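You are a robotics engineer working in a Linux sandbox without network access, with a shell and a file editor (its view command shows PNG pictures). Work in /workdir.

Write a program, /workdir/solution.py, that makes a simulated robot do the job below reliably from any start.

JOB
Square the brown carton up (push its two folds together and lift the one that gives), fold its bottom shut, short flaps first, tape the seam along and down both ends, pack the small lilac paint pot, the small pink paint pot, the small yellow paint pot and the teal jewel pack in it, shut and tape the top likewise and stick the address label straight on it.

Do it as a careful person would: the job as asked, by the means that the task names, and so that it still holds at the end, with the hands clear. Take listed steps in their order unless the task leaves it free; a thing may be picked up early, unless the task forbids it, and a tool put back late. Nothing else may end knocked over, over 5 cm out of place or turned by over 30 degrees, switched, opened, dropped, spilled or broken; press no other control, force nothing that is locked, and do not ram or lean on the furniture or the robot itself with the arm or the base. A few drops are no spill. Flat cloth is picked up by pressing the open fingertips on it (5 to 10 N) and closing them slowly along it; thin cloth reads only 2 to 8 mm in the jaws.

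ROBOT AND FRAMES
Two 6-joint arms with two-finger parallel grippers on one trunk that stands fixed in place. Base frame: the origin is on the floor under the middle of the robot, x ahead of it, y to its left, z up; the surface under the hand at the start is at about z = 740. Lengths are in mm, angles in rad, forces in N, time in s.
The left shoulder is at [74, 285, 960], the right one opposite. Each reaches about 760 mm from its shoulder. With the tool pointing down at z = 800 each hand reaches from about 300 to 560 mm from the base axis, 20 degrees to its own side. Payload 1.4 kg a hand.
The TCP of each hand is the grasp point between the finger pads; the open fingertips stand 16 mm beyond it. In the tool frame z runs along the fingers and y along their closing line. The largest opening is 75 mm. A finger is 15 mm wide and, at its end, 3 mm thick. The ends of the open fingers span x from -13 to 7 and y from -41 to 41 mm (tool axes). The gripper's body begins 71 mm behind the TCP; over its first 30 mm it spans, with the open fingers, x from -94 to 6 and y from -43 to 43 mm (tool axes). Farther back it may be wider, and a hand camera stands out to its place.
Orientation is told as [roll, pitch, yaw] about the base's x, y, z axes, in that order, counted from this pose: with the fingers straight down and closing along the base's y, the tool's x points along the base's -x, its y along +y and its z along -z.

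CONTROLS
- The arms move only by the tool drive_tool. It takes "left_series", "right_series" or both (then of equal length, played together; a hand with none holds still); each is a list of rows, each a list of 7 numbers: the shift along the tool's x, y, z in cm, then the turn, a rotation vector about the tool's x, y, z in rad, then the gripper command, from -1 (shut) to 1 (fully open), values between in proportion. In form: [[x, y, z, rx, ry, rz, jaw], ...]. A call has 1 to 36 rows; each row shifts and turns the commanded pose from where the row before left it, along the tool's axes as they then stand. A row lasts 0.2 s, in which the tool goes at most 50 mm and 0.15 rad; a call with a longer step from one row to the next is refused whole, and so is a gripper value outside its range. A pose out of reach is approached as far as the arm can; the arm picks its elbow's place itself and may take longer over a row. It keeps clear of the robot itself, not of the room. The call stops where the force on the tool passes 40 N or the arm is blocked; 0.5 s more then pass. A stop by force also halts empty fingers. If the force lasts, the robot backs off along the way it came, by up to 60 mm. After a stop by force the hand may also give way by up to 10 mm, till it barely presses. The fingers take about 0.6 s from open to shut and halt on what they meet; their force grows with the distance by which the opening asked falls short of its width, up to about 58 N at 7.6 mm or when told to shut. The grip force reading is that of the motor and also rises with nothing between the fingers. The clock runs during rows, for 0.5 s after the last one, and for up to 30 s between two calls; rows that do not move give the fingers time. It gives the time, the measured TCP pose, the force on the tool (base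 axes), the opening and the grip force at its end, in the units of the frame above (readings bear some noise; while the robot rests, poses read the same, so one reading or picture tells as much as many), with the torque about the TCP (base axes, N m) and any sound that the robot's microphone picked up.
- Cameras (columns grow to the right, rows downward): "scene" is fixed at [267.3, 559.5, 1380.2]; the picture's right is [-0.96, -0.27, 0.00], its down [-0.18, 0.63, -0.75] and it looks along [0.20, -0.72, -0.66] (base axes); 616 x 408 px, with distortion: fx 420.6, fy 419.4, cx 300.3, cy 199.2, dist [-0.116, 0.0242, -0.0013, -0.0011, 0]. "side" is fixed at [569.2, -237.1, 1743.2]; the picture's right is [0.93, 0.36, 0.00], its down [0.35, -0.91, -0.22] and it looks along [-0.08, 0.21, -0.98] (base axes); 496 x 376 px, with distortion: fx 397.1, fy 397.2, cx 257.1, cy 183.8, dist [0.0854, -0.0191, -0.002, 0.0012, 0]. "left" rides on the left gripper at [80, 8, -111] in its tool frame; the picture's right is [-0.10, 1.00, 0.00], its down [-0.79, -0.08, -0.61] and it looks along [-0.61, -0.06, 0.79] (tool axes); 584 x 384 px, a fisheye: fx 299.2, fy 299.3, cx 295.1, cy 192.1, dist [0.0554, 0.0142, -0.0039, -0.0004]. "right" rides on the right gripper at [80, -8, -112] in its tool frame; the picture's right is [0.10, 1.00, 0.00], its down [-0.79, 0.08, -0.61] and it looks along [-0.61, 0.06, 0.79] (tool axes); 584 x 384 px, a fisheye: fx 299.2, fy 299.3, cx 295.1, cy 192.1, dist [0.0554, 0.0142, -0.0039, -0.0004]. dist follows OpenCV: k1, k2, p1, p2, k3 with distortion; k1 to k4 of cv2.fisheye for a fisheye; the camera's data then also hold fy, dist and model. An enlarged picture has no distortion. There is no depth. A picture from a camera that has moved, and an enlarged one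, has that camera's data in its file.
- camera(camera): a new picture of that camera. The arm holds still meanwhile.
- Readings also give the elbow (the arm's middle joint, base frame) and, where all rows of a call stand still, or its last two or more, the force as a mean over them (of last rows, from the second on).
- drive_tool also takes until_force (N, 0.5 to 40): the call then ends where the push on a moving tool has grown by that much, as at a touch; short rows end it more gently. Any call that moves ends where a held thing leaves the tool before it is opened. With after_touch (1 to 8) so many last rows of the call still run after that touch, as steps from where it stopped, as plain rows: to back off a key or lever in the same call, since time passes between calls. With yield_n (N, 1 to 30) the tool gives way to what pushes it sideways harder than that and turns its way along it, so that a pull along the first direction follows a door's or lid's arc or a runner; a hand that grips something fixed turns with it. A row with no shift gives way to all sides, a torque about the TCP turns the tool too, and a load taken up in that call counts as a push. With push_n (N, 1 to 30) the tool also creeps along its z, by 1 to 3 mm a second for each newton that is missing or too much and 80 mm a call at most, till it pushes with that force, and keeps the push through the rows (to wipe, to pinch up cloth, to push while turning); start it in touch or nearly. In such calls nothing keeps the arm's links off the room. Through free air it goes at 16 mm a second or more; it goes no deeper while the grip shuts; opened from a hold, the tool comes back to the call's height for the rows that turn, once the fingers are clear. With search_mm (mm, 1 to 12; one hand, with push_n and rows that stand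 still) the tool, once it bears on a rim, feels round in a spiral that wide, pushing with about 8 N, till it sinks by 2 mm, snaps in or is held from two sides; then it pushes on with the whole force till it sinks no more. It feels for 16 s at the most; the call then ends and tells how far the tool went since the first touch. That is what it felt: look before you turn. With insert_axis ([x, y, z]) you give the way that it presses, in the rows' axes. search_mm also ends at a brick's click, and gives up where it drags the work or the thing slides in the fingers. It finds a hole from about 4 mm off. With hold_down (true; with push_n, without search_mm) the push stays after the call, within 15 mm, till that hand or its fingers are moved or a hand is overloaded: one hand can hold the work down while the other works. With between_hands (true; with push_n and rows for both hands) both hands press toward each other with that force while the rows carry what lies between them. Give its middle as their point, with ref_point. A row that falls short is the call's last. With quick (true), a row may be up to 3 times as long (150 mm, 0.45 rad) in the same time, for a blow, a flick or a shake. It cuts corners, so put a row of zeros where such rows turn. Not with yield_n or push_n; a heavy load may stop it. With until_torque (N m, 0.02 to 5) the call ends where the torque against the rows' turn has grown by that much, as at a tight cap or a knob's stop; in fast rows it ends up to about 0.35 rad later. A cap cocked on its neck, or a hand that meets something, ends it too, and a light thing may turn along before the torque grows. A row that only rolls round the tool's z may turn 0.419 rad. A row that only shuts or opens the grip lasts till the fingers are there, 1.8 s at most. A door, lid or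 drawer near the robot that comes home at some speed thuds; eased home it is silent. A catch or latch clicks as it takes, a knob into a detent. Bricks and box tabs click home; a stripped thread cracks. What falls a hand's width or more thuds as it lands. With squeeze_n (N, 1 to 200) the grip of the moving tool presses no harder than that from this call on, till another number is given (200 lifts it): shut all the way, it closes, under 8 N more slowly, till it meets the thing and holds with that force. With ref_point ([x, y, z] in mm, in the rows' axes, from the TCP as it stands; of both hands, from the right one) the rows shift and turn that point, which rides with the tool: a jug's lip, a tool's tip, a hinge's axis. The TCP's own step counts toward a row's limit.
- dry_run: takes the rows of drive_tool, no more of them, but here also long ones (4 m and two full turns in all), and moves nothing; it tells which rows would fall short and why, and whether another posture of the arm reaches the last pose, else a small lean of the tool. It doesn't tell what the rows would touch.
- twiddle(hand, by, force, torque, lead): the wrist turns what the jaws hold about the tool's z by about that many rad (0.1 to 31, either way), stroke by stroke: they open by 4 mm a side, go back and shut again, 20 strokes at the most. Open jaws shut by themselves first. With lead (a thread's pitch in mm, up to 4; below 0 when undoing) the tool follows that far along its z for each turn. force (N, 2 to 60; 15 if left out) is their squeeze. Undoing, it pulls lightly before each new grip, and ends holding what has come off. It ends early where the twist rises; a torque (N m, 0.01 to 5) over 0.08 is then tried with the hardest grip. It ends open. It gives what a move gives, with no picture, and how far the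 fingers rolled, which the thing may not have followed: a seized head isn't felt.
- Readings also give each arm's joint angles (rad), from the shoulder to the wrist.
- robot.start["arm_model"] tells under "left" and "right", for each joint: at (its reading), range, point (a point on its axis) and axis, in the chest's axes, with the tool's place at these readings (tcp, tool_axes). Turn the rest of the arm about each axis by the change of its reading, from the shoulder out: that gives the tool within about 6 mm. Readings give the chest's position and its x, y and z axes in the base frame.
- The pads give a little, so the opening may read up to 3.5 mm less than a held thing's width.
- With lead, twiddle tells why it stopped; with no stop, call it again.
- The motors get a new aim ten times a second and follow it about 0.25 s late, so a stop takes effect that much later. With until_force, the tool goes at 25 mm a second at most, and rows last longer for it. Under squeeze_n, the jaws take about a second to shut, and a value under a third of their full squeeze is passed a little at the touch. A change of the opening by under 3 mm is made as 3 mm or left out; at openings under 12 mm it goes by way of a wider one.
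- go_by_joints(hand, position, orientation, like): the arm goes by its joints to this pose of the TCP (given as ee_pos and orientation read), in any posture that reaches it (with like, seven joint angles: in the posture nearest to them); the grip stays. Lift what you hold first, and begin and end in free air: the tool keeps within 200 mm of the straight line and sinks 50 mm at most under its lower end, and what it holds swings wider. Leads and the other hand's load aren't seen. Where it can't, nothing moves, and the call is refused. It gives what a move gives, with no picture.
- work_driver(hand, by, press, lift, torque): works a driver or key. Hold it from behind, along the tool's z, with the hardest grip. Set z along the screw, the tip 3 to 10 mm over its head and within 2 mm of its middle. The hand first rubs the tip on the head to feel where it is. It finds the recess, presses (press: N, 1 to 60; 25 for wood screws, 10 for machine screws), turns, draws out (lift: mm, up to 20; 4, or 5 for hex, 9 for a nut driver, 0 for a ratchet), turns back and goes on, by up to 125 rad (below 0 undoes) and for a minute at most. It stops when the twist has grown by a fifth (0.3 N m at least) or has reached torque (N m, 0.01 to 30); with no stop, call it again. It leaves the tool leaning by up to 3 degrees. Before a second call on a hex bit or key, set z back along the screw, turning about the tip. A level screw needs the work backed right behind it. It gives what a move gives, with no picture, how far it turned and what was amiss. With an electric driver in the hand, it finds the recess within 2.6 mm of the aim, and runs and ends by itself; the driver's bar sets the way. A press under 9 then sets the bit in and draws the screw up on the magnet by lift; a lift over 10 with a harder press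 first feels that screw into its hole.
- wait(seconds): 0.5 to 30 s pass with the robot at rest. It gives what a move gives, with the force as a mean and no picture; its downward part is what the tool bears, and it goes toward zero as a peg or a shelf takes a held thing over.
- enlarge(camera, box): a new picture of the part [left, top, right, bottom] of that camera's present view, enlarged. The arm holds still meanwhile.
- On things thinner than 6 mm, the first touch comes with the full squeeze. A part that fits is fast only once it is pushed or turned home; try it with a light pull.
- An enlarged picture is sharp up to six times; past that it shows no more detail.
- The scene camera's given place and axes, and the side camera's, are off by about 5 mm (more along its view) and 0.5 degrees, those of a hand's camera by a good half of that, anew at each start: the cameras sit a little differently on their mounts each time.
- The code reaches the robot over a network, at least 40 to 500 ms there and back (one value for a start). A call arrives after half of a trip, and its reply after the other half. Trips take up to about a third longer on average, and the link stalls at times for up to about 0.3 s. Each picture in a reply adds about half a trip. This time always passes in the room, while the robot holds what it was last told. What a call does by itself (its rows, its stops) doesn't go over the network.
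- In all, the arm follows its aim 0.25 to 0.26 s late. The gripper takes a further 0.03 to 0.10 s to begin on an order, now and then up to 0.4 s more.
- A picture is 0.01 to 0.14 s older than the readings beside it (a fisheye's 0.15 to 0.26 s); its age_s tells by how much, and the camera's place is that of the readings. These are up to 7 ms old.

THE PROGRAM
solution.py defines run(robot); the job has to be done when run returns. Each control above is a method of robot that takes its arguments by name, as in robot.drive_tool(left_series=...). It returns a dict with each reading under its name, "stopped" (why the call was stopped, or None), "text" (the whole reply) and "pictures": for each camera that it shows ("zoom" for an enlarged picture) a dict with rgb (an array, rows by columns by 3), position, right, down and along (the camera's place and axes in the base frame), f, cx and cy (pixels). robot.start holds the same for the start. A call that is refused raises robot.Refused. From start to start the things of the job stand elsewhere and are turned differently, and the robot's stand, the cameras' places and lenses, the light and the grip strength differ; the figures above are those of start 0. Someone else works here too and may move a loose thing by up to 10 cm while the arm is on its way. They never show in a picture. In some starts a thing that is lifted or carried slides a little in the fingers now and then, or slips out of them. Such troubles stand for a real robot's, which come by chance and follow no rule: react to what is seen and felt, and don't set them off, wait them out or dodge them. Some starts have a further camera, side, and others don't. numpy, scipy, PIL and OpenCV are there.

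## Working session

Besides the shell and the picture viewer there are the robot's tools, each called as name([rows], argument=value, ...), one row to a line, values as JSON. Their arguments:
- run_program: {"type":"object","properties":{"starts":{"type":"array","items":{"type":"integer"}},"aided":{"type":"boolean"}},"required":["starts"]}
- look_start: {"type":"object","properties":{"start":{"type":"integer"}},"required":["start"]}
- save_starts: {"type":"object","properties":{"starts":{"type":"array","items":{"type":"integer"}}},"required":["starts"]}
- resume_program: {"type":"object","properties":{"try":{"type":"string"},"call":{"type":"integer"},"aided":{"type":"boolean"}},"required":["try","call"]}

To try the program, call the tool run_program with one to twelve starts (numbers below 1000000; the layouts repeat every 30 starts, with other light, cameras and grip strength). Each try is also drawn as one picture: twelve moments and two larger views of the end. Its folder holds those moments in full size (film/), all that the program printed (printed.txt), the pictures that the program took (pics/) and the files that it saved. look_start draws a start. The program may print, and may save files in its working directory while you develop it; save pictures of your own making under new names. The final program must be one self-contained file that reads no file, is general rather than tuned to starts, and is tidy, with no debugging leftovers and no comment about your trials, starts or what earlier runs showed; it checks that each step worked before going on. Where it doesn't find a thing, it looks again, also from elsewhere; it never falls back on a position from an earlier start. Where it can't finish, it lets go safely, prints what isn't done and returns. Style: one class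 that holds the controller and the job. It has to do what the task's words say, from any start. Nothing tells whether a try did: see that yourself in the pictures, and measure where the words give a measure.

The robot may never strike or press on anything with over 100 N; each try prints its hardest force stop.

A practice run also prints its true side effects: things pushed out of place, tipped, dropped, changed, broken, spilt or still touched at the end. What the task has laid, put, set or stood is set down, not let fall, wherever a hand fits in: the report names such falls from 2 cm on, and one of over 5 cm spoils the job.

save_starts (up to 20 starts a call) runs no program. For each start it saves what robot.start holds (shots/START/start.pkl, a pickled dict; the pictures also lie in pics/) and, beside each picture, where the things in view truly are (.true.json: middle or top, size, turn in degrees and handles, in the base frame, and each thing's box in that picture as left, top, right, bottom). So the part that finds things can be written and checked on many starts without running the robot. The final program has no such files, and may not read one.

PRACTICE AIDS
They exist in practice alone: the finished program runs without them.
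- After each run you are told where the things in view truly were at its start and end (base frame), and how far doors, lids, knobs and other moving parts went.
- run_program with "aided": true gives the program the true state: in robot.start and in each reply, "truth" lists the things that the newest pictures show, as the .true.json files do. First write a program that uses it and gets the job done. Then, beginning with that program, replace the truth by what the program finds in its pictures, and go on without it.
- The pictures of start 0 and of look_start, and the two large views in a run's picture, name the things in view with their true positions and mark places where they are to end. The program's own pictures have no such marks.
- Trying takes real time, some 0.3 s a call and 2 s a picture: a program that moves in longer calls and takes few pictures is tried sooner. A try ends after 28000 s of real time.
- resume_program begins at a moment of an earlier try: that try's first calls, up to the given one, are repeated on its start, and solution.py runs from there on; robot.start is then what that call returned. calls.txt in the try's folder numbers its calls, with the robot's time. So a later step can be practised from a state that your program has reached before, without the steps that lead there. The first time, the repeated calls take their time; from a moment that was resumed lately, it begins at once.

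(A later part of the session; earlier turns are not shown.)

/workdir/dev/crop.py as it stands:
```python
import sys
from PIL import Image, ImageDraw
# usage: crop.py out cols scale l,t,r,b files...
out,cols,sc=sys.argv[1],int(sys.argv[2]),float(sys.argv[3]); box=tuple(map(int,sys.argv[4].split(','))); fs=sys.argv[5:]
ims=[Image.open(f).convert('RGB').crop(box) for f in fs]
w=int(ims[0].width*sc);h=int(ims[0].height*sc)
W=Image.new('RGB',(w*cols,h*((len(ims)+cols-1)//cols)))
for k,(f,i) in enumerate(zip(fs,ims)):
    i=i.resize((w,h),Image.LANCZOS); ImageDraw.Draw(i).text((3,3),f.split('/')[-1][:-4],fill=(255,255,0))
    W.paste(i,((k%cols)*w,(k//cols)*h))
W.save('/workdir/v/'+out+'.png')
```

```bash
cd /workdir && cat src/k_pack.py src/l_label.py src/m_job.py src/z_run.py
```

```text
    # ------------------------------------------------------------ turning over and packing

    @staticmethod
    def flipping(hand, R):
        """Pinched near its near end, the carton swings down, is set on its far edge and rolls on onto its taped bottom."""
        out = vec(0, SIDE[hand], 0)

        def pinch(x, z, spin=0, gap=0, force=5.5):
            return touch(vec(x, 0, z) + out * (78.5 + gap), turn('y', spin) @ R, -out, -force * out)

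        arc = [(-15 + 220 * s, TABLE + 220 * c, 10) for c, s, _ in map(heading, (10, 20, 30, 38))]
        return ([pinch(-85, 838, 0, 35, 0)], [pinch(-85, 826, 0, 12, 0)], [pinch(-85, 826)],
                [pinch(-70, 880, -5), pinch(-40, 935, -15), pinch(-15, 972, -25), pinch(-15, 972, 10)],
                [pinch(*point) for point in (*arc, (125, 880, 10), (125, 838, 10))], [pinch(125, 838, 10, 0, 0), pinch(125, 845, 10, 40, 0)])

    def turning(self):
        return {h: (self.flipping, [(R,) for R in self.pinches(vec(0, SIDE[h], 0), bearing(vec(*WORK, 0) - BASE[h]) - 25)])
                for h in HANDS}

    def flip(self):
        for _ in range(3):
            self.set_up(25, range(-24, 25, 6), [self.turning()], sweep=50)
            plan, place = self.approach('carton', self.turning()), self.places['carton']
            self.follow(plan, 1, step=12)
            self.settle(*HANDS)
            self.follow(plan, 2, step=4, hold=2)
            self.follow(plan, 3, step=7, swing=.05, hold=3)
            if norm(self.pose('left')[0] - self.pose('right')[0]) < norm(self.goal['left'].p - self.goal['right'].p) - 18:
                self.move(**{h: shifted(self.goal[h], 40 * SIDE[h] * heading(place.yaw + 90), force=STILL) for h in HANDS})
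                self.inspect('carton')
                continue
            self.follow(plan, 4, step=6, swing=.05, hold=3)
            self.follow(plan, 5, step=10)
            self.note('carton', Place(place.at + 38 * heading(place.yaw), place.yaw, (RIM['top'], 90, 0, 0, 0, 0)))
            now = self.inspect('carton')
            if (now.at - place.at) @ heading(place.yaw) < 125:
                return
            self.note('carton', now._replace(shape=place.shape))
        raise Trouble('the carton does not turn over')

    @staticmethod
    def lowering(hand, slot, hold, sideways, tilt):
        """The hand goes into the carton nearly upright, and leans there so that what it holds comes down at a slot."""
        (foot, cargo), R = hold, lean(0, sideways, tilt)
        way = Way(vec(*slot, FLOOR + 3 - ((cargo[:, :3] - foot) @ R[2]).min()) - R @ foot, R, 0, STILL, cargo)
        down = [way._replace(p=vec(x, way.p[1] * share, way.p[2] + height), R=lean(0, sideways, upright))
                for x, share, height, upright in ((5, .3, 968 - way.p[2], 20), (6, .7, 88, 6), (9, .9, 58, 6), (way.p[0] - 1, 1, 36, tilt - 3))]
        return down[:1], down[1:], [way], [w._replace(jaw=56, cargo=NOTHING) for w in down[::-1]]

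    def packing(self, slot, hold):
        """The task of setting one of the goods in the carton, in the styles that keep best off its walls."""
        sides = [block(STILL, turn('z', angle), (half, -200, TABLE), (half + 99, 200, RIM['top'] + FLAP))
                 for angle, half in ((0, 110), (180, 110), (90, 75), (-90, 75))]

        def room_left(style):
            way, spheres = self.lowering('right', *style)[2][0], gripper(56)
            return room(np.c_[way.p + spheres[:, :3] @ way.R.T, spheres[:, 3]], sides).min()

        styles = [(slot, hold, math.copysign(sideways, slot[1]), tilt) for sideways in (17, 20) for tilt in range(9, 25, 3)]
        return {'right': (self.lowering, sorted(styles, key=room_left, reverse=True)[:2])}

    def lower_into(self, name, slot):
        """Take what the right hand holds down to a slot; returns the plan, or None if the thing is lost on the way."""
        for more in (0, 3, 6):
            task = self.packing(slot + more * np.sign(slot) * (1, .5), self.hold)
            plan = self.approach('carton', task)
            if not self.holds(name):
                return None
            self.follow(plan, 1, step=12)
            self.settle('right')
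            self.follow(plan, 2, step=6)
            self.settle('right', tries=1)
            off = self.pose('right')[0] - plan['right'][2][0].p
            if off[2] < 6 + more and norm(off[:2]) < 7 + more:
                return plan
            self.move(right=plan['right'][1][::-1] + plan['right'][0], step=14)
        raise Trouble(f'the {name} does not get down to the carton\'s floor')

    def put_in(self, name, side):
        slot = vec(31 if name == 'jewel pack' else 25, 35 * side)
        for _ in range(4):
            if self.access(name, 24) < 5:
                self.relocate(name, NOTHING, [])
            self.take(name)
            over = carried(self.places['carton'], self.lowering('right', *self.packing(slot, self.hold)['right'][1][0])[0])[0]
            plan = self.convey(name, over) and self.lower_into(name, slot)
            if plan:
                self.let_go()
                self.follow(plan, 3, step=14, hold=4)
                carton = self.places['carton']
                place, views = Place(carton.at + turn('z', carton.yaw) @ vec(*slot, FLOOR - TABLE), carton.yaw), self.pictures_of(self.middle('carton'))
                inside = fit(views, KINDS[name].model, place, (8, 10), 16).match > .35
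                astray = None if inside else self.search(views, name, norm(MAP - carton.at) > 140)
                if astray is None:
                    return self.packed.append(name)
                self.note(name, astray)
        raise Trouble(f'the {name} does not get into the carton')

    def pack(self):
        """The hand reaches only the carton's far half, so the carton is turned round between two pairs of goods."""
        def handiness(name):
            task = {'right': (self.grasping, self.grasps(name, self.places[name])[:12])}
            return min(self.rehearse(name, self.places[name], [task], floor=0)[0], 10) - norm(self.places[name].at - BASE['right']) / 100

        hold = hold_of(GOODS[0], Place(STILL, 0), self.grasping('right', GOODS[0], 0, 6)[2][0])
        for yaw, side in ((35, 1), (35, -1), (52, 1), (52, -1))[len(self.packed):]:
            self.set_up(yaw, (-10, 0, 10), [self.packing(vec(25, 35 * side), hold)], PACKING, overhang=35)
            self.put_in(max((name for name in GOODS if name not in self.packed), key=handiness), side)
            if len(self.packed) == 2:
                place = self.places['carton']
                self.note('carton', place._replace(yaw=place.yaw + 180, shape=(*place.shape[:2], *np.roll(place.shape[2:], 2))))

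    # ------------------------------------------------------------ the label

    @staticmethod
    def peeling(hand, azimuth, tilt):
        """The fingers, one over the other, take the end that stands off the feeder and draw the label up."""
        def tips(x, z, jaw):
            return tip_at(vec(x - 41, 0, 815 + z), aim(azimuth, tilt, -90), jaw=jaw)

        return ([tips(-36, 12, 30)], [tips(-26, 0, 30)], [tips(0, 0, 30)],
                [tips(x, z, 0) for x, z in ((3, 20), (8, 45), (14, 75), (14, 125))])

    def sticking(self, hand, azimuth, tilt):
        """The label's free end touches the top first; a left fingertip wipes it down toward the right fingers."""
        def held(x, z, jaw=0):
            return tip_at(vec(x, -32, RIM['top'] + 1.7 + z), aim(azimuth, tilt, -90), jaw=jaw)

        def wiper(x, z=0, force=0, y=0):
            return tip_at(vec(x, y - 32, RIM['top'] + 3.7 + z), aim(azimuth, tilt), -force * UP)

        def stroke(y):
            return [wiper(44, 14, 0, y), wiper(44, 5, 0, y), wiper(44, 0, 5, y), wiper(-40, 0, 5, y), wiper(-40, 0, 0, y), wiper(-40, 14, 0, y)]

        if hand == 'left':
            return ([wiper(44, 150)], [wiper(44, 40), wiper(44, 8), wiper(44, 0, 6), wiper(10, 0, 6)],
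                    [wiper(-46, 0, 6), wiper(-46), wiper(-46, 14)] + stroke(20) + stroke(-20) + [wiper(-40, 60)])
        return ([held(-10, 125)], [held(-10, 72), held(-22, 52), held(-33, 28), held(-40, 6)],
                [held(-40, 12, 14)] * 4 + [held(-75, 16, 14), held(-120, 50, 14)])

    def labelling(self, azimuth=0):
        return {'left': (self.sticking, [(swing, tilt) for swing in (-90, -115, -135, -70) for tilt in (65, 50, 35)]),
                'right': (self.sticking, [(azimuth, 55)])}

    def label_on_feeder(self):
        return fit([self.look(name) for name in self.fixed], KINDS['label'].model, self.places['label'], (1, 1)).match > .4

    def peel(self):
        """Take the label off its feeder, and note the hand's azimuth, counted from the label's length."""
        task = {'right': (self.peeling, [(azimuth, tilt) for azimuth in (0, -12, 12, -24, 24, -36, 36) for tilt in (65, 55, 75, 48)])}
        self.clear_for('label', task)
        for _ in range(3):
            plan, place = self.approach('label', task), self.places['label']
            self.follow(plan, 1, step=8)
            self.settle('right')
            self.follow(plan, 2, step=6)
            self.settle('right')
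            self.grip('right', 0, squeeze_n=200)
            azimuth = wrap(bearing(self.pose('right')[1][:, 2]) - place.yaw)
            self.follow(plan, 3, step=5, hold=4)
            self.cargo['right'] = np.vstack([beads(4, (x, 0, 16), (x, y, z)) for x in (-38, 38) for y, z in ((0, 115), (-80, 75))])
            self.label_azimuth = azimuth
            self.travel(hold=4, right=carried(self.places['carton'], self.sticking('right', azimuth, 55)[0])[0])
            if not self.label_on_feeder():
                return
            self.cargo['right'] = self.label_azimuth = None
        raise Trouble('the label does not come off its feeder')

    def stick_label(self):
        if self.cargo['right'] is None:
            if self.label_azimuth is not None and not self.label_on_feeder():
                raise Trouble('there is no second label to put it right with')
            self.set_up(25, range(-24, 25, 6), [self.labelling()])
            self.peel()
        task = self.labelling(self.label_azimuth)
        plan = self.approach('carton', {'right': task['right']})
        self.settle('right')
        self.follow(plan, 1, ['right'], step=5, hold=1)
        self.cargo['right'] = None
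        plan['left'] = self.styled('left', self.places['carton'], *task['left'], ['carton'])[0]
        self.travel(left=plan['left'][0][0])
        self.follow(plan, 1, ['left'], step=7, hold=1)
        self.follow(plan, 2, ['right'], step=5)
        self.follow(plan, 2, ['left'], step=8)
        carton = self.inspect('carton')
        wanted = Place(carton.at + turn('z', carton.yaw) @ vec(0, -32, RIM['top'] + 2 - 815.5), carton.yaw)
        stuck = fit(self.pictures_of(self.middle('carton')), KINDS['label'].model, wanted, (12, 6))
        if stuck.match < .3 or abs(stuck.yaw - carton.yaw) > 10:
            raise Trouble('the label does not lie straight on the carton')


    # ------------------------------------------------------------ the whole job

    def prepare(self):
        """Calibrate the arms and cameras, and find everything."""
        if self.table is None or not self.places:
            self.begin()
            shots = self.survey()
            self.swing_to(**PARK)
            self.calibrate(shots)
            self.map_table(shots)
        for name in ('blank', 'tape gun', 'label', *GOODS):
            if name not in self.places:
                self.seek(name)
        self.gun_home = self.places['tape gun']

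    def withdraw(self):
        """Stop pressing, set down what the hands hold, and take them clear."""
        self.move(**dict.fromkeys(HANDS, Way(force=STILL)), hold=2)
        if self.cargo['left'] is not None:
            self.stand_by('right')
            self.lay_gun(self.gun_rest or self.gun_home)
        if self.held:
            self.set_down()
        for h in HANDS:
            self.stand_by(h)

    def work(self):
        """Do the steps in turn; after a setback, withdraw and take the step up again where it stands."""
        steps = {'find the things': self.prepare,
                 'square the carton up': self.erect,
                 'shut and tape the bottom': lambda: self.close(self.turning(), 50),
                 'turn the carton over': self.flip,
                 'pack the goods': self.pack,
                 'shut and tape the top': lambda: self.close(self.labelling()),
                 'stick the label on': self.stick_label,
                 'put the tape gun back': self.return_gun}
        undone = []
        for what, step in steps.items():
            if undone and (step != self.return_gun or self.gun_rest is None) or not self.persist(what, step):
                undone.append(what)
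        self.persist('take the hands clear', self.withdraw)
        print('Not done: ' + ', '.join(undone) if undone else 'The parcel is packed, taped and labelled.')

    def persist(self, what, step, tries=3):
        for attempt in range(tries):
            try:
                if attempt:
                    self.withdraw()
                step()
                return True
            except (Trouble, self.robot.Refused) as trouble:
                print(f'Trying to {what}: {trouble}')
        return False


def run(robot):
    Packer(robot).work()
```

```bash
cd /workdir && ls runs/093_start0 | head -30; ls runs | tail -20; cat dev/lg.sh dev/sm.sh; ls x dev
```

```text
calls.txt
film
film.png
log.txt
pics
printed.txt
shots.pkl
solution.py
st_1018.pkl
st_230.pkl
st_266.pkl
st_30.pkl
st_328.pkl
st_425.pkl
st_451.pkl
st_524.pkl
st_681.pkl
st_721.pkl
st_758.pkl
st_822.pkl
st_894.pkl
st_983.pkl
views
093_start2
093_start21
093_start26
093_start4
093_start7
094_start2
095_start2
096_start14
096_start16
096_start18
096_start19
096_start36
096_start38
096_start39
096_start40
096_start41
096_start42
096_start43
096_start63
097_start18
#!/bin/bash
# lg.sh run_start [from-line-regex] [width] : compact log
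sed -n "/${2:-saved mapped}/,\$p" /workdir/runs/$1/log.txt | grep -v "^  File\|^    *[~^]\+$" | sed 's/\. / /g; s/\.\]/]/g; s/\[ */[/g; s/  */ /g; s/\.0\b//g' | cut -c1-${3:-130}
#!/bin/bash
# sm.sh run... : troubles and notes of runs
for r in "$@"; do echo "=== $r"; grep -E '!!|note:|inside|== saved (square|shut|turn|pack|stick)' /workdir/runs/$r/log.txt | grep -vE "note: None heard: (snap|rip|rip, snap|snap, rip)$" | sed 's/\. / /g; s/\.\]/]/g; s/\[ */[/g; s/  */ /g; s/ at call / /; s/== saved //; s/out of reach, approached as far as the arm can/OOR/' | awk '/inside/{last=$0; next} {if(last!="" && /^pack/){print last; last=""} print}' | cut -c1-${W:-170} | awk '/^(square|shut|turn|pack|stick)/{printf "%s; ", $0; n=1; next} {if(n)print ""; n=0; print} END{if(n)print ""}'; done
dev:
S.py
__pycache__
at.py
box.py
cal0.py
cal1.py
cal2.py
cal3.py
cal4.py
cal5.py
cal6.py
col.py
counter
crop.py
ctl.py
ed.py
gun.py
id.sh
ideal.py
kin_fit.py
last.sh
lay.py
lg.sh
lib.py
mock.py
mont.py
ov1.py
plot.py
remap.py
see1.py
see2.py
see3.py
sm.sh
summ.py
t.py
t1.py
t2.py
t3.py
t4.py
tail.py
top.py
vw.py

x:
cal.py
e1.py
e2.py
e3.py
e4.py
e5.py
e6.py
e7.py
e8.py
exp2.py
exp7.py
flip1.py
flip2.py
flip3.py
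gun1.py
gun2.py
gun3.py
gun4.py
gunlib.py
j_tape_old.py
lab0.py
lab1.py
lab2.py
long.py
long2.py
probe.py
probe2.py
probe3.py
t1.py
tape1.py
tape2.py
tape3.py
tp.py
walls.py
```

```bash
cd /workdir && cat dev/ideal.py; cat dev/at.py; cat v/fin.py
```

```text
"""python3 ../dev/ideal.py [layouts] [-v] : the whole job with an ideal robot; reports reach and clearance problems"""
from see1 import *
import see1, io
def _fit(views,model,place,spread,reach=None):
    f=sys._getframe(1).f_code.co_name
    return place._replace(match=0 if f=='label_on_feeder' else 1-.01*(len(place.shape)==6 and (place.shape[2]==5)+(place.shape[4]==5))-(len(place.shape)==2 and place.shape[0]!=0)*.1)
import S as SS
SS.fit=_fit
class Ideal(Dev):
    verbose=None; t=0
    def call(s,control,**k):
        s.t+=k.get('seconds',.3); s.reply=dict(s.reply,t=s.t); return s.reply
    def pose(s,h): return s.goal[h][:2]
    def width(s,h): return s.goal[h].jaw or (21.8 if h=='left' else 43)
    def look(s,n): return make_view(n,s.robot.start['pictures'][n])
    def track(s,v,name): return s.places[name]._replace(doubt=None)
    def settle(s,*h,**k): s.t+=1.2
    def save(s,name=''): pass
    def play(s,plans,**k):
        st=[f.name for f in traceback.extract_stack() if f.filename.endswith('S.py') and f.name not in('move','g','_follow','follow','swing_to','attempt')]
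        leg=[f.frame.f_locals['leg'] for f in __import__('inspect').stack(0) if f.function=='_follow']
        free='travel' in st or 'convey' in st; worst={}
        for steps in zip(*plans.values()):
            for h,(c,w,b) in zip(plans,steps): s.command[h],s.goal[h],s.bias[h]=c,w,b
            for h,(c,w,b) in zip(plans,steps):
                q,m=s.solve(h,w); names=['table','chest','shoulder','arm']+[n for n,bs in s.things.items() for _ in bs]; g=s.gaps(h,q,Way(),() if free else ('table',))
                qc=inverse(h,*c)[0]; cb=body(chain(h,qc),w.jaw); o=HANDS[h=='left']; ob=body(chain(o,inverse(o,*s.command[o])[0]),s.goal[o].jaw)
                for n,v in list(zip(names,g))+[('margin',100*m+2),('cmdchest',clearance(cb,CHEST).min()+8),('cmdarm',(spatial.distance.cdist(cb[:,:3],ob[:,:3])-cb[:,3:]-ob[:,3]).min())]:
                    if v<0 and (free or n not in (s.working,'blank','carton') and not(n=='table' and s.cargo[h] is not None)) and v<worst.get((h,n),0): worst[h,n]=v
        worst={k:v for k,v in worst.items() if v<{'blank':-8,'arm':-29}.get(k[1],-3) or k[1] in('margin','cmdarm','cmdchest')}
        if worst: s.out.append(f' !{[n for n in st if n not in ("travel","approach","position")][-1]}{leg or ""} '+' '.join(f'{h[0]}:{n}{v:.0f}' for (h,n),v in worst.items()))
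        s.t+=.2*len(next(iter(plans.values())))+.8; s.heard+='rip'+'snap'*(getattr(s,'stop',None) is not None and tuple(s.stop[:3:2])==(132,25)); s.reply=dict(s.reply,t=s.t)
    def approach(s,name,*a,**k): s.working=name; return super().approach(name,*a,**k)
    def choose_station(s,name,*a,**k):
        t=time.process_time(); r=Packer.choose_station(s,name,*a,**k); f=[x.name for x in traceback.extract_stack() if x.name not in('g','position','set_up','choose_station')][-1]
        v=s.rehearse(name,r[0],a[2],GOODS)[0]
        if r[0] is not s.places[name] or v<8 or time.process_time()-t>4: s.out.append(f'{f[-5:]}{brief(r[0])}{min(v,14):.0f}'+('' if r[1] is r[0] else ' via'+brief(r[1]))+('' if r[0] is not s.places[name] else ' stay')+(f' cpu{time.process_time()-t:.0f}' if time.process_time()-t>4 else ''))
        return r
    def stage(s,st):
        r=Packer.stage(s,st); s.out.append('%.1f'%r[0]) if r[0]<1 else 0; return r
    def tell_apart(s,st):
        s.forget('blank'); s.note('carton',st['carton']); [s.watch(h,s.middle('carton'),400) for h in HANDS]; return 'carton'
    def feel_gun(s): s.hold_gun(vec(-199,33.7,759.5),aim(180,3))
    def relocate(s,name,*a): p=s.places[name]; r=super().relocate(name,*a); s.out.append('reloc '+name.split()[0]+'(%d %d>%d %d)'%(*p.at[:2],*s.places[name].at[:2])); return r
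STEPS=[('erect',),('close_bottom',),('flip',),('pack',),('close_top',),('stick_label',),('return_gun',)]
def setup(n):
    s,_=mapped(n,Ideal); s.out=[]; s.working=None; s.packed=[]; s.heard=''; s.gun_grip=GUN_GRIP; s.taped=s.stop=None; s.depth=0; s.gun_home=s.places['tape gun']
    s.things['room'][0]=block(s.table.at,turn('z',s.table.yaw),(-900,-500,0),(1500,2,2000))
    for h in HANDS: s.goal[h]=PARK[h]._replace(jaw=OPEN,force=STILL); s.command[h]=PARK[h][:2]
    s.close_bottom=lambda:s.close(s.turning(),50); s.close_top=lambda:s.close(s.labelling())
    return s
def job(n):
    s=setup(n); t0=time.process_time()
    for step in STEPS:
        try: getattr(s,step[0])(*step[1:])
        except Exception as e:
            s.out.append(f'FAILED {step[0]} {e!r} '+str([(f.name,f.lineno) for f in traceback.extract_tb(e.__traceback__) if f.name!='g'][-4:])); break
    return f'== {n}: sim {s.t:.0f} cpu {time.process_time()-t0:.0f}: '+'; '.join(k for k,_ in itertools.groupby(s.out)).replace(';   !','\n   !')
if __name__=='__main__':
    ns=[int(a) for a in sys.argv[1:] if a.isdigit()] or LAYS
    for r in pmap(job,ns): print(r)
"""at.py run out cols scale l,t,r,b call... : pictures taken by these calls"""
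import sys,re,os,subprocess
run=sys.argv[1]; calls=[l.split() for l in open(f'/workdir/runs/{run}/calls.txt') if l[0].isdigit()]
pics=sorted((f for f in os.listdir(f'/workdir/runs/{run}/pics') if f.endswith('png') and not f.startswith('000')),key=lambda f:int(f.split('_')[0]))
shots=[int(c[0]) for c in calls if c[3] in('camera','enlarge')][-len(pics):]; m=dict(zip(shots,pics))
fs=[f'/workdir/runs/{run}/pics/'+m[int(c)] for c in sys.argv[6:]]
subprocess.run(['python3','/workdir/dev/crop.py',*sys.argv[2:6],*fs])
import sys,glob,os; sys.path.insert(0,'../dev')
from S import *
def num(f): return int(re.findall(r'\d+',os.path.basename(f))[0])
def final(run):
    st=sorted(glob.glob(f'../runs/{run}/st_*.pkl'),key=num); d=fetch(st[-1]); c=d['places']['carton']; G=turn('z',c.yaw); n0=num(st[-2])-6
    V=[(num(f),fetch(f)[0]) for f in glob.glob(f'../runs/{run}/views/*.pkl') if num(f)>=n0]; out=[]
    for nrm,P,A,box in ((UP,c.at+844.7*UP,G,(-125,125,-85,85,0,1.)),)+tuple((s*G[:,0],c.at+792*UP+s*114*G[:,0],np.c_[G[:,1]*s,UP,G[:,0]*s],(-85,85,-65,65,0,1.)) for s in (-1,1)):
        best=(0,np.zeros((9,9,3),np.uint8))
        for n,v in V:
            if not in_view(v,P,project(v,P)): continue
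            im=ortho(v,P,A,*box); r=im.astype(int); h,w=r.shape[:2]; r=r[20:h-20,20:w-20]; brown=((r[...,0]>r[...,2]+8)|(r.min(2)>130)).mean()
            sc=min(v.f[0]/norm(P-v.at),1)*(unit(v.at-P)@nrm)*brown**4
            if sc>best[0]: best=sc,im
        out.append(best[1])
    im=np.zeros((170,250+340,3),np.uint8); x=0
    for i,w in zip(out,(250,170,170)): im[:i.shape[0],x:x+i.shape[1]]=i; x+=w
    cv2.putText(im,run,(260,160),0,.5,(255,255,255)); return im
if __name__=='__main__': show([final(r) for r in sys.argv[1:]],2)
```

```bash
cd /workdir && cp -r src /tmp/src_096 && sed -n '/def edging/,/the tape gun$/p' runs/093_start0/solution.py; for s in 63 38 41 43 14 16 36 19; do echo "== $s"; grep -n -A14 '> fold_longs' runs/096_start$s/log.txt | grep -E 'leg [34]' | head -4 | sed 's/\. / /g; s/  */ /g'| cut -c1-150; done
```

```text
    def edging(self, hand, azimuth, tilt):
        """Level fingers bear on a long flap's edge and draw it over."""
        side, rim = SIDE[hand], self.places['carton'].shape[0]

        def edge(angle):
            out, on = hinged(vec(0, -side, 0), angle)
            R = aim(azimuth, np.interp(angle, (0, 50, 90), (tilt, min(tilt, 86), 78)))
            point = vec(15 * side, 77 * side, rim) + FLAP * out - on * 1.7 * min(angle / 30, 1)
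            return Way(point - R @ vec(7, 0, 3), R, 0, on * 7.5 * min(1, angle / 8) - out * np.interp(angle, (0, 20, 70), (11, 9, 0)))

        first, last = edge(0), edge(90)
        return ([shifted(first, 48 * UP, force=STILL)], [shifted(first, 9 * UP, force=STILL)], [first],
                [edge(a) for a in (8, 16, 26, 38, 50, 62, 76, 90)],
                [shifted(last, shift, force=STILL) for shift in (20 * UP, 75 * UP, vec(0, 70 * side, 95))])

    def fold_longs(self, later, sweep):
        """Crease both long flaps shut together; they spring back about half way."""
        task = {h: (self.edging, [(azimuth, tilt) for tilt in (92, 86) for azimuth in azimuths])
                for h, azimuths in zip(HANDS, ((-90, -78, -102, -66), (66, 59, 53)))}
        self.set_up(28, range(-12, 19, 6), [task, *later], sweep=sweep)
        for _ in range(2):
            plan = self.approach('carton', task)
            self.follow(plan, 1, step=15, hold=1)
            self.settle(*HANDS)
            self.follow(plan, 2, hold=1)
            self.follow(plan, 3, step=6, hold=10)
            self.follow(plan, 4, step=14)
            self.read_flaps(47, 5)
            if min(self.inspect('carton').shape[2::2]) > 30:
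                return
        raise Trouble('the long flaps do not fold')


    # ------------------------------------------------------------ the tape gun
== 63
138-#224 leg 3 l err [ 5 -1 3.] F [-2 2 0.] w0 r err [-3 5 -0.] F [-5 -7 -0.] w0 
140-#226 leg 4 l err [3 1 1.] F [-7 -1 0.] w0 r err [ 1 -0 0.] F [ 3 2 -1.] w1 
484-#765 leg 3 l err [11 -4 -2.] F [-4 3 0.] w0 r err [-10 8 7.] F [ 1 -2 -2.] w0 
486-#767 leg 4 l err [ 2 -4 -4.] F [-8 -0 -0.] w0 r err [ 2 4 12.] F [ 2 3 -1.] w0 
== 38
184-#284 leg 3 l err [ 1 -2 -2.] F [-4 2 -0.] w0 r err [-2 5 2.] F [-4 -7 0.] w0 
186-#286 leg 4 l err [ 4 -1 1.] F [-9 -1 0.] w0 r err [-1 -1 -0.] F [ 2 3 -1.] w0 
528-#821 leg 3 l err [ 6 -12 0.] F [-1 1 1.] w0 r err [-4 10 -3.] F [-1 -1 -3.] w0 
530-#823 leg 4 l err [ 1 -11 2.] F [-6 -3 1.] w0 r err [ 1 -0 -8.] F [ 3 2 -2.] w0 
== 41
125-#191 leg 3 l err [ 5 4 -1.] F [-2 2 0.] w0 r err [2 6 3.] F [-4 -8 0.] w0 
127-#193 leg 4 l err [ 1 -0 1.] F [-7 -3 1.] w0 r err [-0 1 0.] F [ 2 2 -1.] w0 
460-#725 leg 3 l err [ -3 -4 -12.] F [-3 1 1.] w0 r err [-13 11 -8.] F [-1 -1 -4.] w0 
== 43
125-#193 leg 3 l err [ 5 -0 -1.] F [-4 3 -0.] w0 r err [-5 7 2.] F [-6 -7 1.] w0 
127-#195 leg 4 l err [ 2 -2 2.] F [-9 -0 1.] w0 r err [-1 -0 -0.] F [ 2 3 -2.] w0 
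479-#764 leg 3 l err [ 4 -2 -6.] F [-5 4 -1.] w0 r err [-10 5 2.] F [ 2 -2 -1.] w0 
== 14
137-#218 leg 3 l err [ 5 -0 -1.] F [-3 3 -0.] w0 r err [-4 7 1.] F [-5 -7 1.] w0 
139-#220 leg 4 l err [2 0 1.] F [-7 -2 1.] w0 r err [-2 -1 -5.] F [ 2 2 -0.] w0 
486-#779 leg 3 l err [ 5 -3 -8.] F [-6 2 -1.] w0 r err [-9 8 -2.] F [ 1 0 -2.] w0 
== 16
137-#216 leg 3 l err [ 1 -2 4.] F [-3 2 0.] w0 r err [-3 2 1.] F [-5 -5 -2.] w0 
139-#218 leg 4 l err [ 3 -1 4.] F [-8 -2 0.] w0 r err [-1 -1 -1.] F [ 3 2 -2.] w0 
467-#736 leg 3 l err [ 2 -5 -1.] F [-3 3 0.] w0 r err [-9 8 -3.] F [-1 -2 -4.] w0 
469-#738 leg 4 l err [-2 -7 3.] F [-8 -2 1.] w0 r err [-2 5 -4.] F [ 1 3 -2.] w0 
== 36
137-#209 leg 3 l err [ 5 -2 -0.] F [-4 2 0.] w0 r err [-2 6 2.] F [-4 -7 0.] w0 
139-#211 leg 4 l err [ 4 -0 2.] F [-8 -2 1.] w0 r err [ 0 -1 -0.] F [ 3 2 -2.] w0 
481-#768 leg 3 l err [ 5 -7 3.] F [-3 1 1.] w0 r err [-4 7 4.] F [-2 -4 -4.] w0 
483-#770 leg 4 l err [ 4 -3 3.] F [-6 -2 0.] w0 r err [-1 -5 -3.] F [ 3 2 -2.] w0 
== 19
189-#289 leg 3 l err [ 5 -0 1.] F [-3 2 0.] w0 r err [-0 5 2.] F [-5 -8 0.] w0 
191-#291 leg 4 l err [ 1 -1 1.] F [-8 -1 0.] w0 r err [ 3 -1 -0.] F [ 3 2 -1.] w0 
495-#769 leg 3 l err [ 3 -2 4.] F [-3 2 2.] w0 r err [-4 6 1.] F [-4 -6 0.] w0 
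497-#771 leg 4 l err [3 1 1.] F [-8 -2 1.] w0 r err [-1 -2 -2.] F [ 3 2 -3.] w0 
```

```bash
cd /workdir && for s in 0 1 4 7 17 21 26; do echo "== $s"; awk '/> fold_longs/{f=1} /saved fold_longs/{f=0} f' runs/093_start$s/log.txt | grep -E -A1 'leg 3' | grep -v '^--' | grep -E 'leg 3 l err.*F .* r err|T:' | tail -12 | awk '/leg 3/{l=$0;next} /[lr]l=|l[a-z]*=/{print l; print $0}' | sed 's/\. / /g; s/  */ /g'| cut -c1-150 | tail -6; done
```

```text
== 0
#770 leg 3 l err [ 4 -1 -4.] F [-3 1 1.] w0 r err [-4 8 1.] F [-1 -4 -4.] w0 
#771 T: bb=90 fb=90 lb=89 lt=94 rt=87 ([408.0, 20.0, 748.0], -149.0) 90
#789 leg 3 l err [ 2 4 -5.] F [-4 4 3.] w0 r err [-0 1 0.] F [ 8 -3 -2.] w0 
#790 T: bb=90 fb=90 lt=94 rt=87 ([402.0, 21.0, 748.0], -153.0) 90
#809 leg 3 l err [1 1 3.] F [-8 9 14.] w0 r err [1 4 4.] F [-2 -1 9.] w0 
#810 T: bb=90 rb=89 bt=90 ft=87 lt=94 rt=95 ([408.0, 15.0, 748.0], -155.0) 90
== 1
#670 leg 3 l err [ 4 -2 4.] F [-4 3 1.] w0 r err [-5 7 -1.] F [ 0 0 -3.] w0 
#671 T: bb=90 lb=89 rb=89 lt=94 rt=91 ([405.0, 7.0, 748.0], -147.0) 90
#689 leg 3 l err [3 1 0.] F [-7 5 2.] w0 r err [ 1 -3 -2.] F [ 7 -5 -1.] w0 
#690 T: bb=90 fb=90 lb=89 rb=89 lt=94 rt=91 ([403.0, 4.0, 748.0], -160.0) 90
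#709 leg 3 l err [-4 5 2.] F [-6 9 12.] w0 r err [4 1 1.] F [-2 -2 9.] w0 
#710 T: bb=90 fb=90 bt=90 ft=88 lt=94 rt=93 ([406.0, -1.0, 748.0], -162.0) 90
== 4
#826 leg 3 l err [10 9 1.] F [-6 4 0.] w0 r err [-12 -4 -3.] F [ 7 -3 -1.] w0 
#827 T: bb=89 fb=90 lb=89 lt=85 rt=94 ([430.0, 53.0, 748.0], -161.0) 90
#845 leg 3 l err [-9 -6 -4.] F [ 1 3 -3.] w0 r err [ 7 -1 -1.] F [-4 -2 -1.] w0 
#846 T: bb=89 fb=90 rb=89 lt=85 rt=94 ([439.0, 49.0, 748.0], -154.0) 90
#865 leg 3 l err [0 2 4.] F [-8 7 12.] w0 r err [2 0 3.] F [-2 -3 9.] w0 
#866 T: bb=90 fb=90 bt=90 ft=87 lt=92 rt=93 ([442.0, 38.0, 748.0], -156.0) 90
== 7
#668 leg 3 l err [ 5 5 -3.] F [-6 5 1.] w0 r err [-16 -0 -6.] F [ 5 -5 -1.] w0 
#669 T: bb=90 fb=90 rb=89 lt=95 rt=89 ([409.0, 5.0, 748.0], -166.0) 90
#687 leg 3 l err [-6 -7 -4.] F [ 2 4 -1.] w0 r err [ 5 -0 2.] F [-4 -3 0.] w0 
#688 T: bb=90 fb=90 rb=89 lt=95 rt=89 ([415.0, -2.0, 748.0], -156.0) 90
#707 leg 3 l err [ 2 -0 3.] F [-4 8 12.] w0 r err [-3 4 4.] F [-2 -2 10.] w0 
#708 T: bb=90 fb=90 rb=89 bt=90 ft=86 lt=95 rt=91 ([418.0, -11.0, 748.0], -158.0) 90
== 17
#679 leg 3 l err [ 5 -3 5.] F [-3 1 2.] w0 r err [-5 9 3.] F [-2 -3 -3.] w0 
#680 T: bb=90 fb=90 lb=89 lt=95 rt=92 ([397.0, 4.0, 748.0], -151.0) 90
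#698 leg 3 l err [8 6 3.] F [-5 6 3.] w0 r err [-5 -2 -2.] F [ 7 -4 -1.] w0 
#699 T: bb=90 fb=90 rb=89 lt=95 rt=92 ([394.0, 5.0, 748.0], -163.0) 90
#718 leg 3 l err [-1 4 3.] F [-6 8 14.] w0 r err [4 3 3.] F [-2 -2 8.] w0 
#719 T: bb=90 fb=90 rb=89 bt=90 ft=87 lt=95 rt=92 None 90
== 21
#966 leg 3 l err [ 6 -3 3.] F [-2 1 1.] w0 r err [-4 8 1.] F [-4 -6 0.] w0 
#967 T: bb=90 fb=90 lb=89 lt=92 rt=94 ([407.0, 53.0, 748.0], -148.0) 90
#985 leg 3 l err [ 6 5 -1.] F [-7 5 1.] w0 r err [-4 -4 -4.] F [ 7 -3 -1.] w0 
#986 T: bb=90 fb=90 lb=89 lt=92 rt=94 ([405.0, 48.0, 748.0], -155.0) 90
#1005 leg 3 l err [1 4 3.] F [-7 7 13.] w0 r err [-0 4 2.] F [-2 -2 10.] w0 
#1006 T: bb=90 fb=90 bt=90 ft=88 lt=92 rt=94 ([409.0, 40.0, 748.0], -157.0) 90
== 26
#1159 leg 3 l err [17 7 2.] F [-6 4 0.] w0 r err [-9 -6 -2.] F [ 6 -3 -2.] w0 
#1160 T: bb=89 fb=90 lb=89 rb=89 lt=85 rt=94 ([404.0, 22.0, 748.0], -163.0) 90
#1178 leg 3 l err [-8 -6 -2.] F [ 2 2 -1.] w0 r err [8 1 3.] F [-5 -3 -0.] w0 
#1179 T: bb=89 fb=90 lb=89 lt=85 rt=94 ([405.0, 20.0, 748.0], -147.0) 90
#1198 leg 3 l err [ 2 -6 4.] F [-2 0 9.] w0 r err [11 -3 3.] F [-2 -3 10.] w0 
#1199 T: bb=89 fb=90 lb=89 bt=87 ft=90 lt=90 rt=94 ([402.0, 20.0, 748.0], -147.0) 90
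```

```bash
cd /workdir && for s in 0 1 4 7 17 21 26; do echo "== $s"; awk '/> fold_longs/{f=1} /saved fold_longs/{f=0} f' runs/093_start$s/log.txt | grep -B3 -A3 'leg 3' | awk '/leg 2 l err.*r err/{p=1} p' | grep -E -A1 'leg 3' | grep -v '^--' | paste - - | grep -vE 'T:.*(fb=9|ft=9|bb=9|bt=9).*xxx' | awk '{print}' | sed 's/\. / /g; s/  */ /g; s/T: bb=90 fb=90//'| grep -E '(bb|fb|bt|ft)=[5-9]' | cut -c1-170 | tail -4; done 2>/dev/null | head -50
```

```text
== 0
#315 leg 3 l err [1 2 2.] F [-4 4 11.] w0 r err [-0 2 4.] F [-3 -1 8.] w0 	#316 T: bb=87 fb=90 lb=93 rb=91 bt=6 ft=-5 ([410.0, 11.0, 911.0], -155.0) 90
#809 leg 3 l err [1 1 3.] F [-8 9 14.] w0 r err [1 4 4.] F [-2 -1 9.] w0 	#810 T: bb=90 rb=89 bt=90 ft=87 lt=94 rt=95 ([408.0, 15.0, 748.0], -155.0) 90
== 1
#230 leg 3 l err [-1 1 2.] F [-4 4 10.] w0 r err [-1 2 1.] F [-3 -1 8.] w0 	#231 T: bb=86 fb=90 lb=94 rb=91 bt=8 ft=-5 ([416.0, 16.0, 911.0], -150.0) 90
#670 leg 3 l err [ 4 -2 4.] F [-4 3 1.] w0 r err [-5 7 -1.] F [ 0 0 -3.] w0 	#671 T: bb=90 lb=89 rb=89 lt=94 rt=91 ([405.0, 7.0, 748.0], -147.0) 90
#709 leg 3 l err [-4 5 2.] F [-6 9 12.] w0 r err [4 1 1.] F [-2 -2 9.] w0 	#710  bt=90 ft=88 lt=94 rt=93 ([406.0, -1.0, 748.0], -162.0) 90
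== 4
#807 leg 3 l err [ 6 -4 4.] F [-4 2 1.] w0 r err [-4 7 2.] F [ 2 0 -4.] w0 	#808 T: bb=89 fb=90 lb=89 lt=85 rt=94 ([432.0, 49.0, 748.0], -139.0) 90
#826 leg 3 l err [10 9 1.] F [-6 4 0.] w0 r err [-12 -4 -3.] F [ 7 -3 -1.] w0 	#827 T: bb=89 fb=90 lb=89 lt=85 rt=94 ([430.0, 53.0, 748.0], -161.0) 90
#845 leg 3 l err [-9 -6 -4.] F [ 1 3 -3.] w0 r err [ 7 -1 -1.] F [-4 -2 -1.] w0 	#846 T: bb=89 fb=90 rb=89 lt=85 rt=94 ([439.0, 49.0, 748.0], -154.0) 90
#865 leg 3 l err [0 2 4.] F [-8 7 12.] w0 r err [2 0 3.] F [-2 -3 9.] w0 	#866  bt=90 ft=87 lt=92 rt=93 ([442.0, 38.0, 748.0], -156.0) 90
== 7
#222 leg 3 l err [ 3 -0 2.] F [-4 6 10.] w0 r err [-2 3 3.] F [-3 -2 9.] w0 	#223 T: bb=86 fb=90 lb=93 rb=91 bt=9 ft=-4 ([419.0, -12.0, 911.0], -154.0) 90
#707 leg 3 l err [ 2 -0 3.] F [-4 8 12.] w0 r err [-3 4 4.] F [-2 -2 10.] w0 	#708  rb=89 bt=90 ft=86 lt=95 rt=91 ([418.0, -11.0, 748.0], -158.0) 90
== 17
#268 leg 3 l err [ 2 -2 3.] F [-2 1 8.] w0 r err [7 0 2.] F [-2 -2 8.] w0 	#269 T: bb=90 fb=86 lb=92 rb=94 bt=-2 ft=6 ([396.0, 10.0, 911.0], -160.0) 90
#718 leg 3 l err [-1 4 3.] F [-6 8 14.] w0 r err [4 3 3.] F [-2 -2 8.] w0 	#719  rb=89 bt=90 ft=87 lt=95 rt=92 None 90
== 21
#340 leg 3 l err [-6 3 1.] F [ 3 5 -4.] w0 r err [11 -1 8.] F [-4 -6 2.] w0 	#341 T: bb=51 lb=92 rb=95 ([407.0, 45.0, 913.0], -83.0) 90
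#413 leg 3 l err [10 8 15.] F [-7 10 13.] w0 r err [ 4 -14 -10.] F [-5 -9 9.] w0 	#414 T: bb=90 fb=42 lb=97 rb=99 ft=-2 ([447.0, -18.0, 911.0], -179.0) 90
#437 leg 3 l err [13 13 -3.] F [-4 6 9.] w0 r err [-39 -39 -89.] F [-6 -6 1.] w0 	#438 T: bb=52 fb=90 lb=96 rb=95 ([466.0, 24.0, 911.0], 144.0) 90
#1005 leg 3 l err [1 4 3.] F [-7 7 13.] w0 r err [-0 4 2.] F [-2 -2 10.] w0 	#1006  bt=90 ft=88 lt=92 rt=94 ([409.0, 40.0, 748.0], -157.0) 90
== 26
#652 leg 3 l err [ 3 -2 4.] F [-2 2 9.] w0 r err [ 7 -1 3.] F [-3 -2 9.] w0 	#653 T: bb=90 fb=87 lb=91 rb=94 bt=-1 ft=4 ([397.0, 25.0, 911.0], -153.0) 90
#1159 leg 3 l err [17 7 2.] F [-6 4 0.] w0 r err [-9 -6 -2.] F [ 6 -3 -2.] w0 	#1160 T: bb=89 fb=90 lb=89 rb=89 lt=85 rt=94 ([404.0, 22.0, 748.0], -163.0) 90
#1178 leg 3 l err [-8 -6 -2.] F [ 2 2 -1.] w0 r err [8 1 3.] F [-5 -3 -0.] w0 	#1179 T: bb=89 fb=90 lb=89 lt=85 rt=94 ([405.0, 20.0, 748.0], -147.0) 90
#1198 leg 3 l err [ 2 -6 4.] F [-2 0 9.] w0 r err [11 -3 3.] F [-2 -3 10.] w0 	#1199 T: bb=89 fb=90 lb=89 bt=87 ft=90 lt=90 rt=94 ([402.0, 20.0, 748.0], -147.0) 90
```

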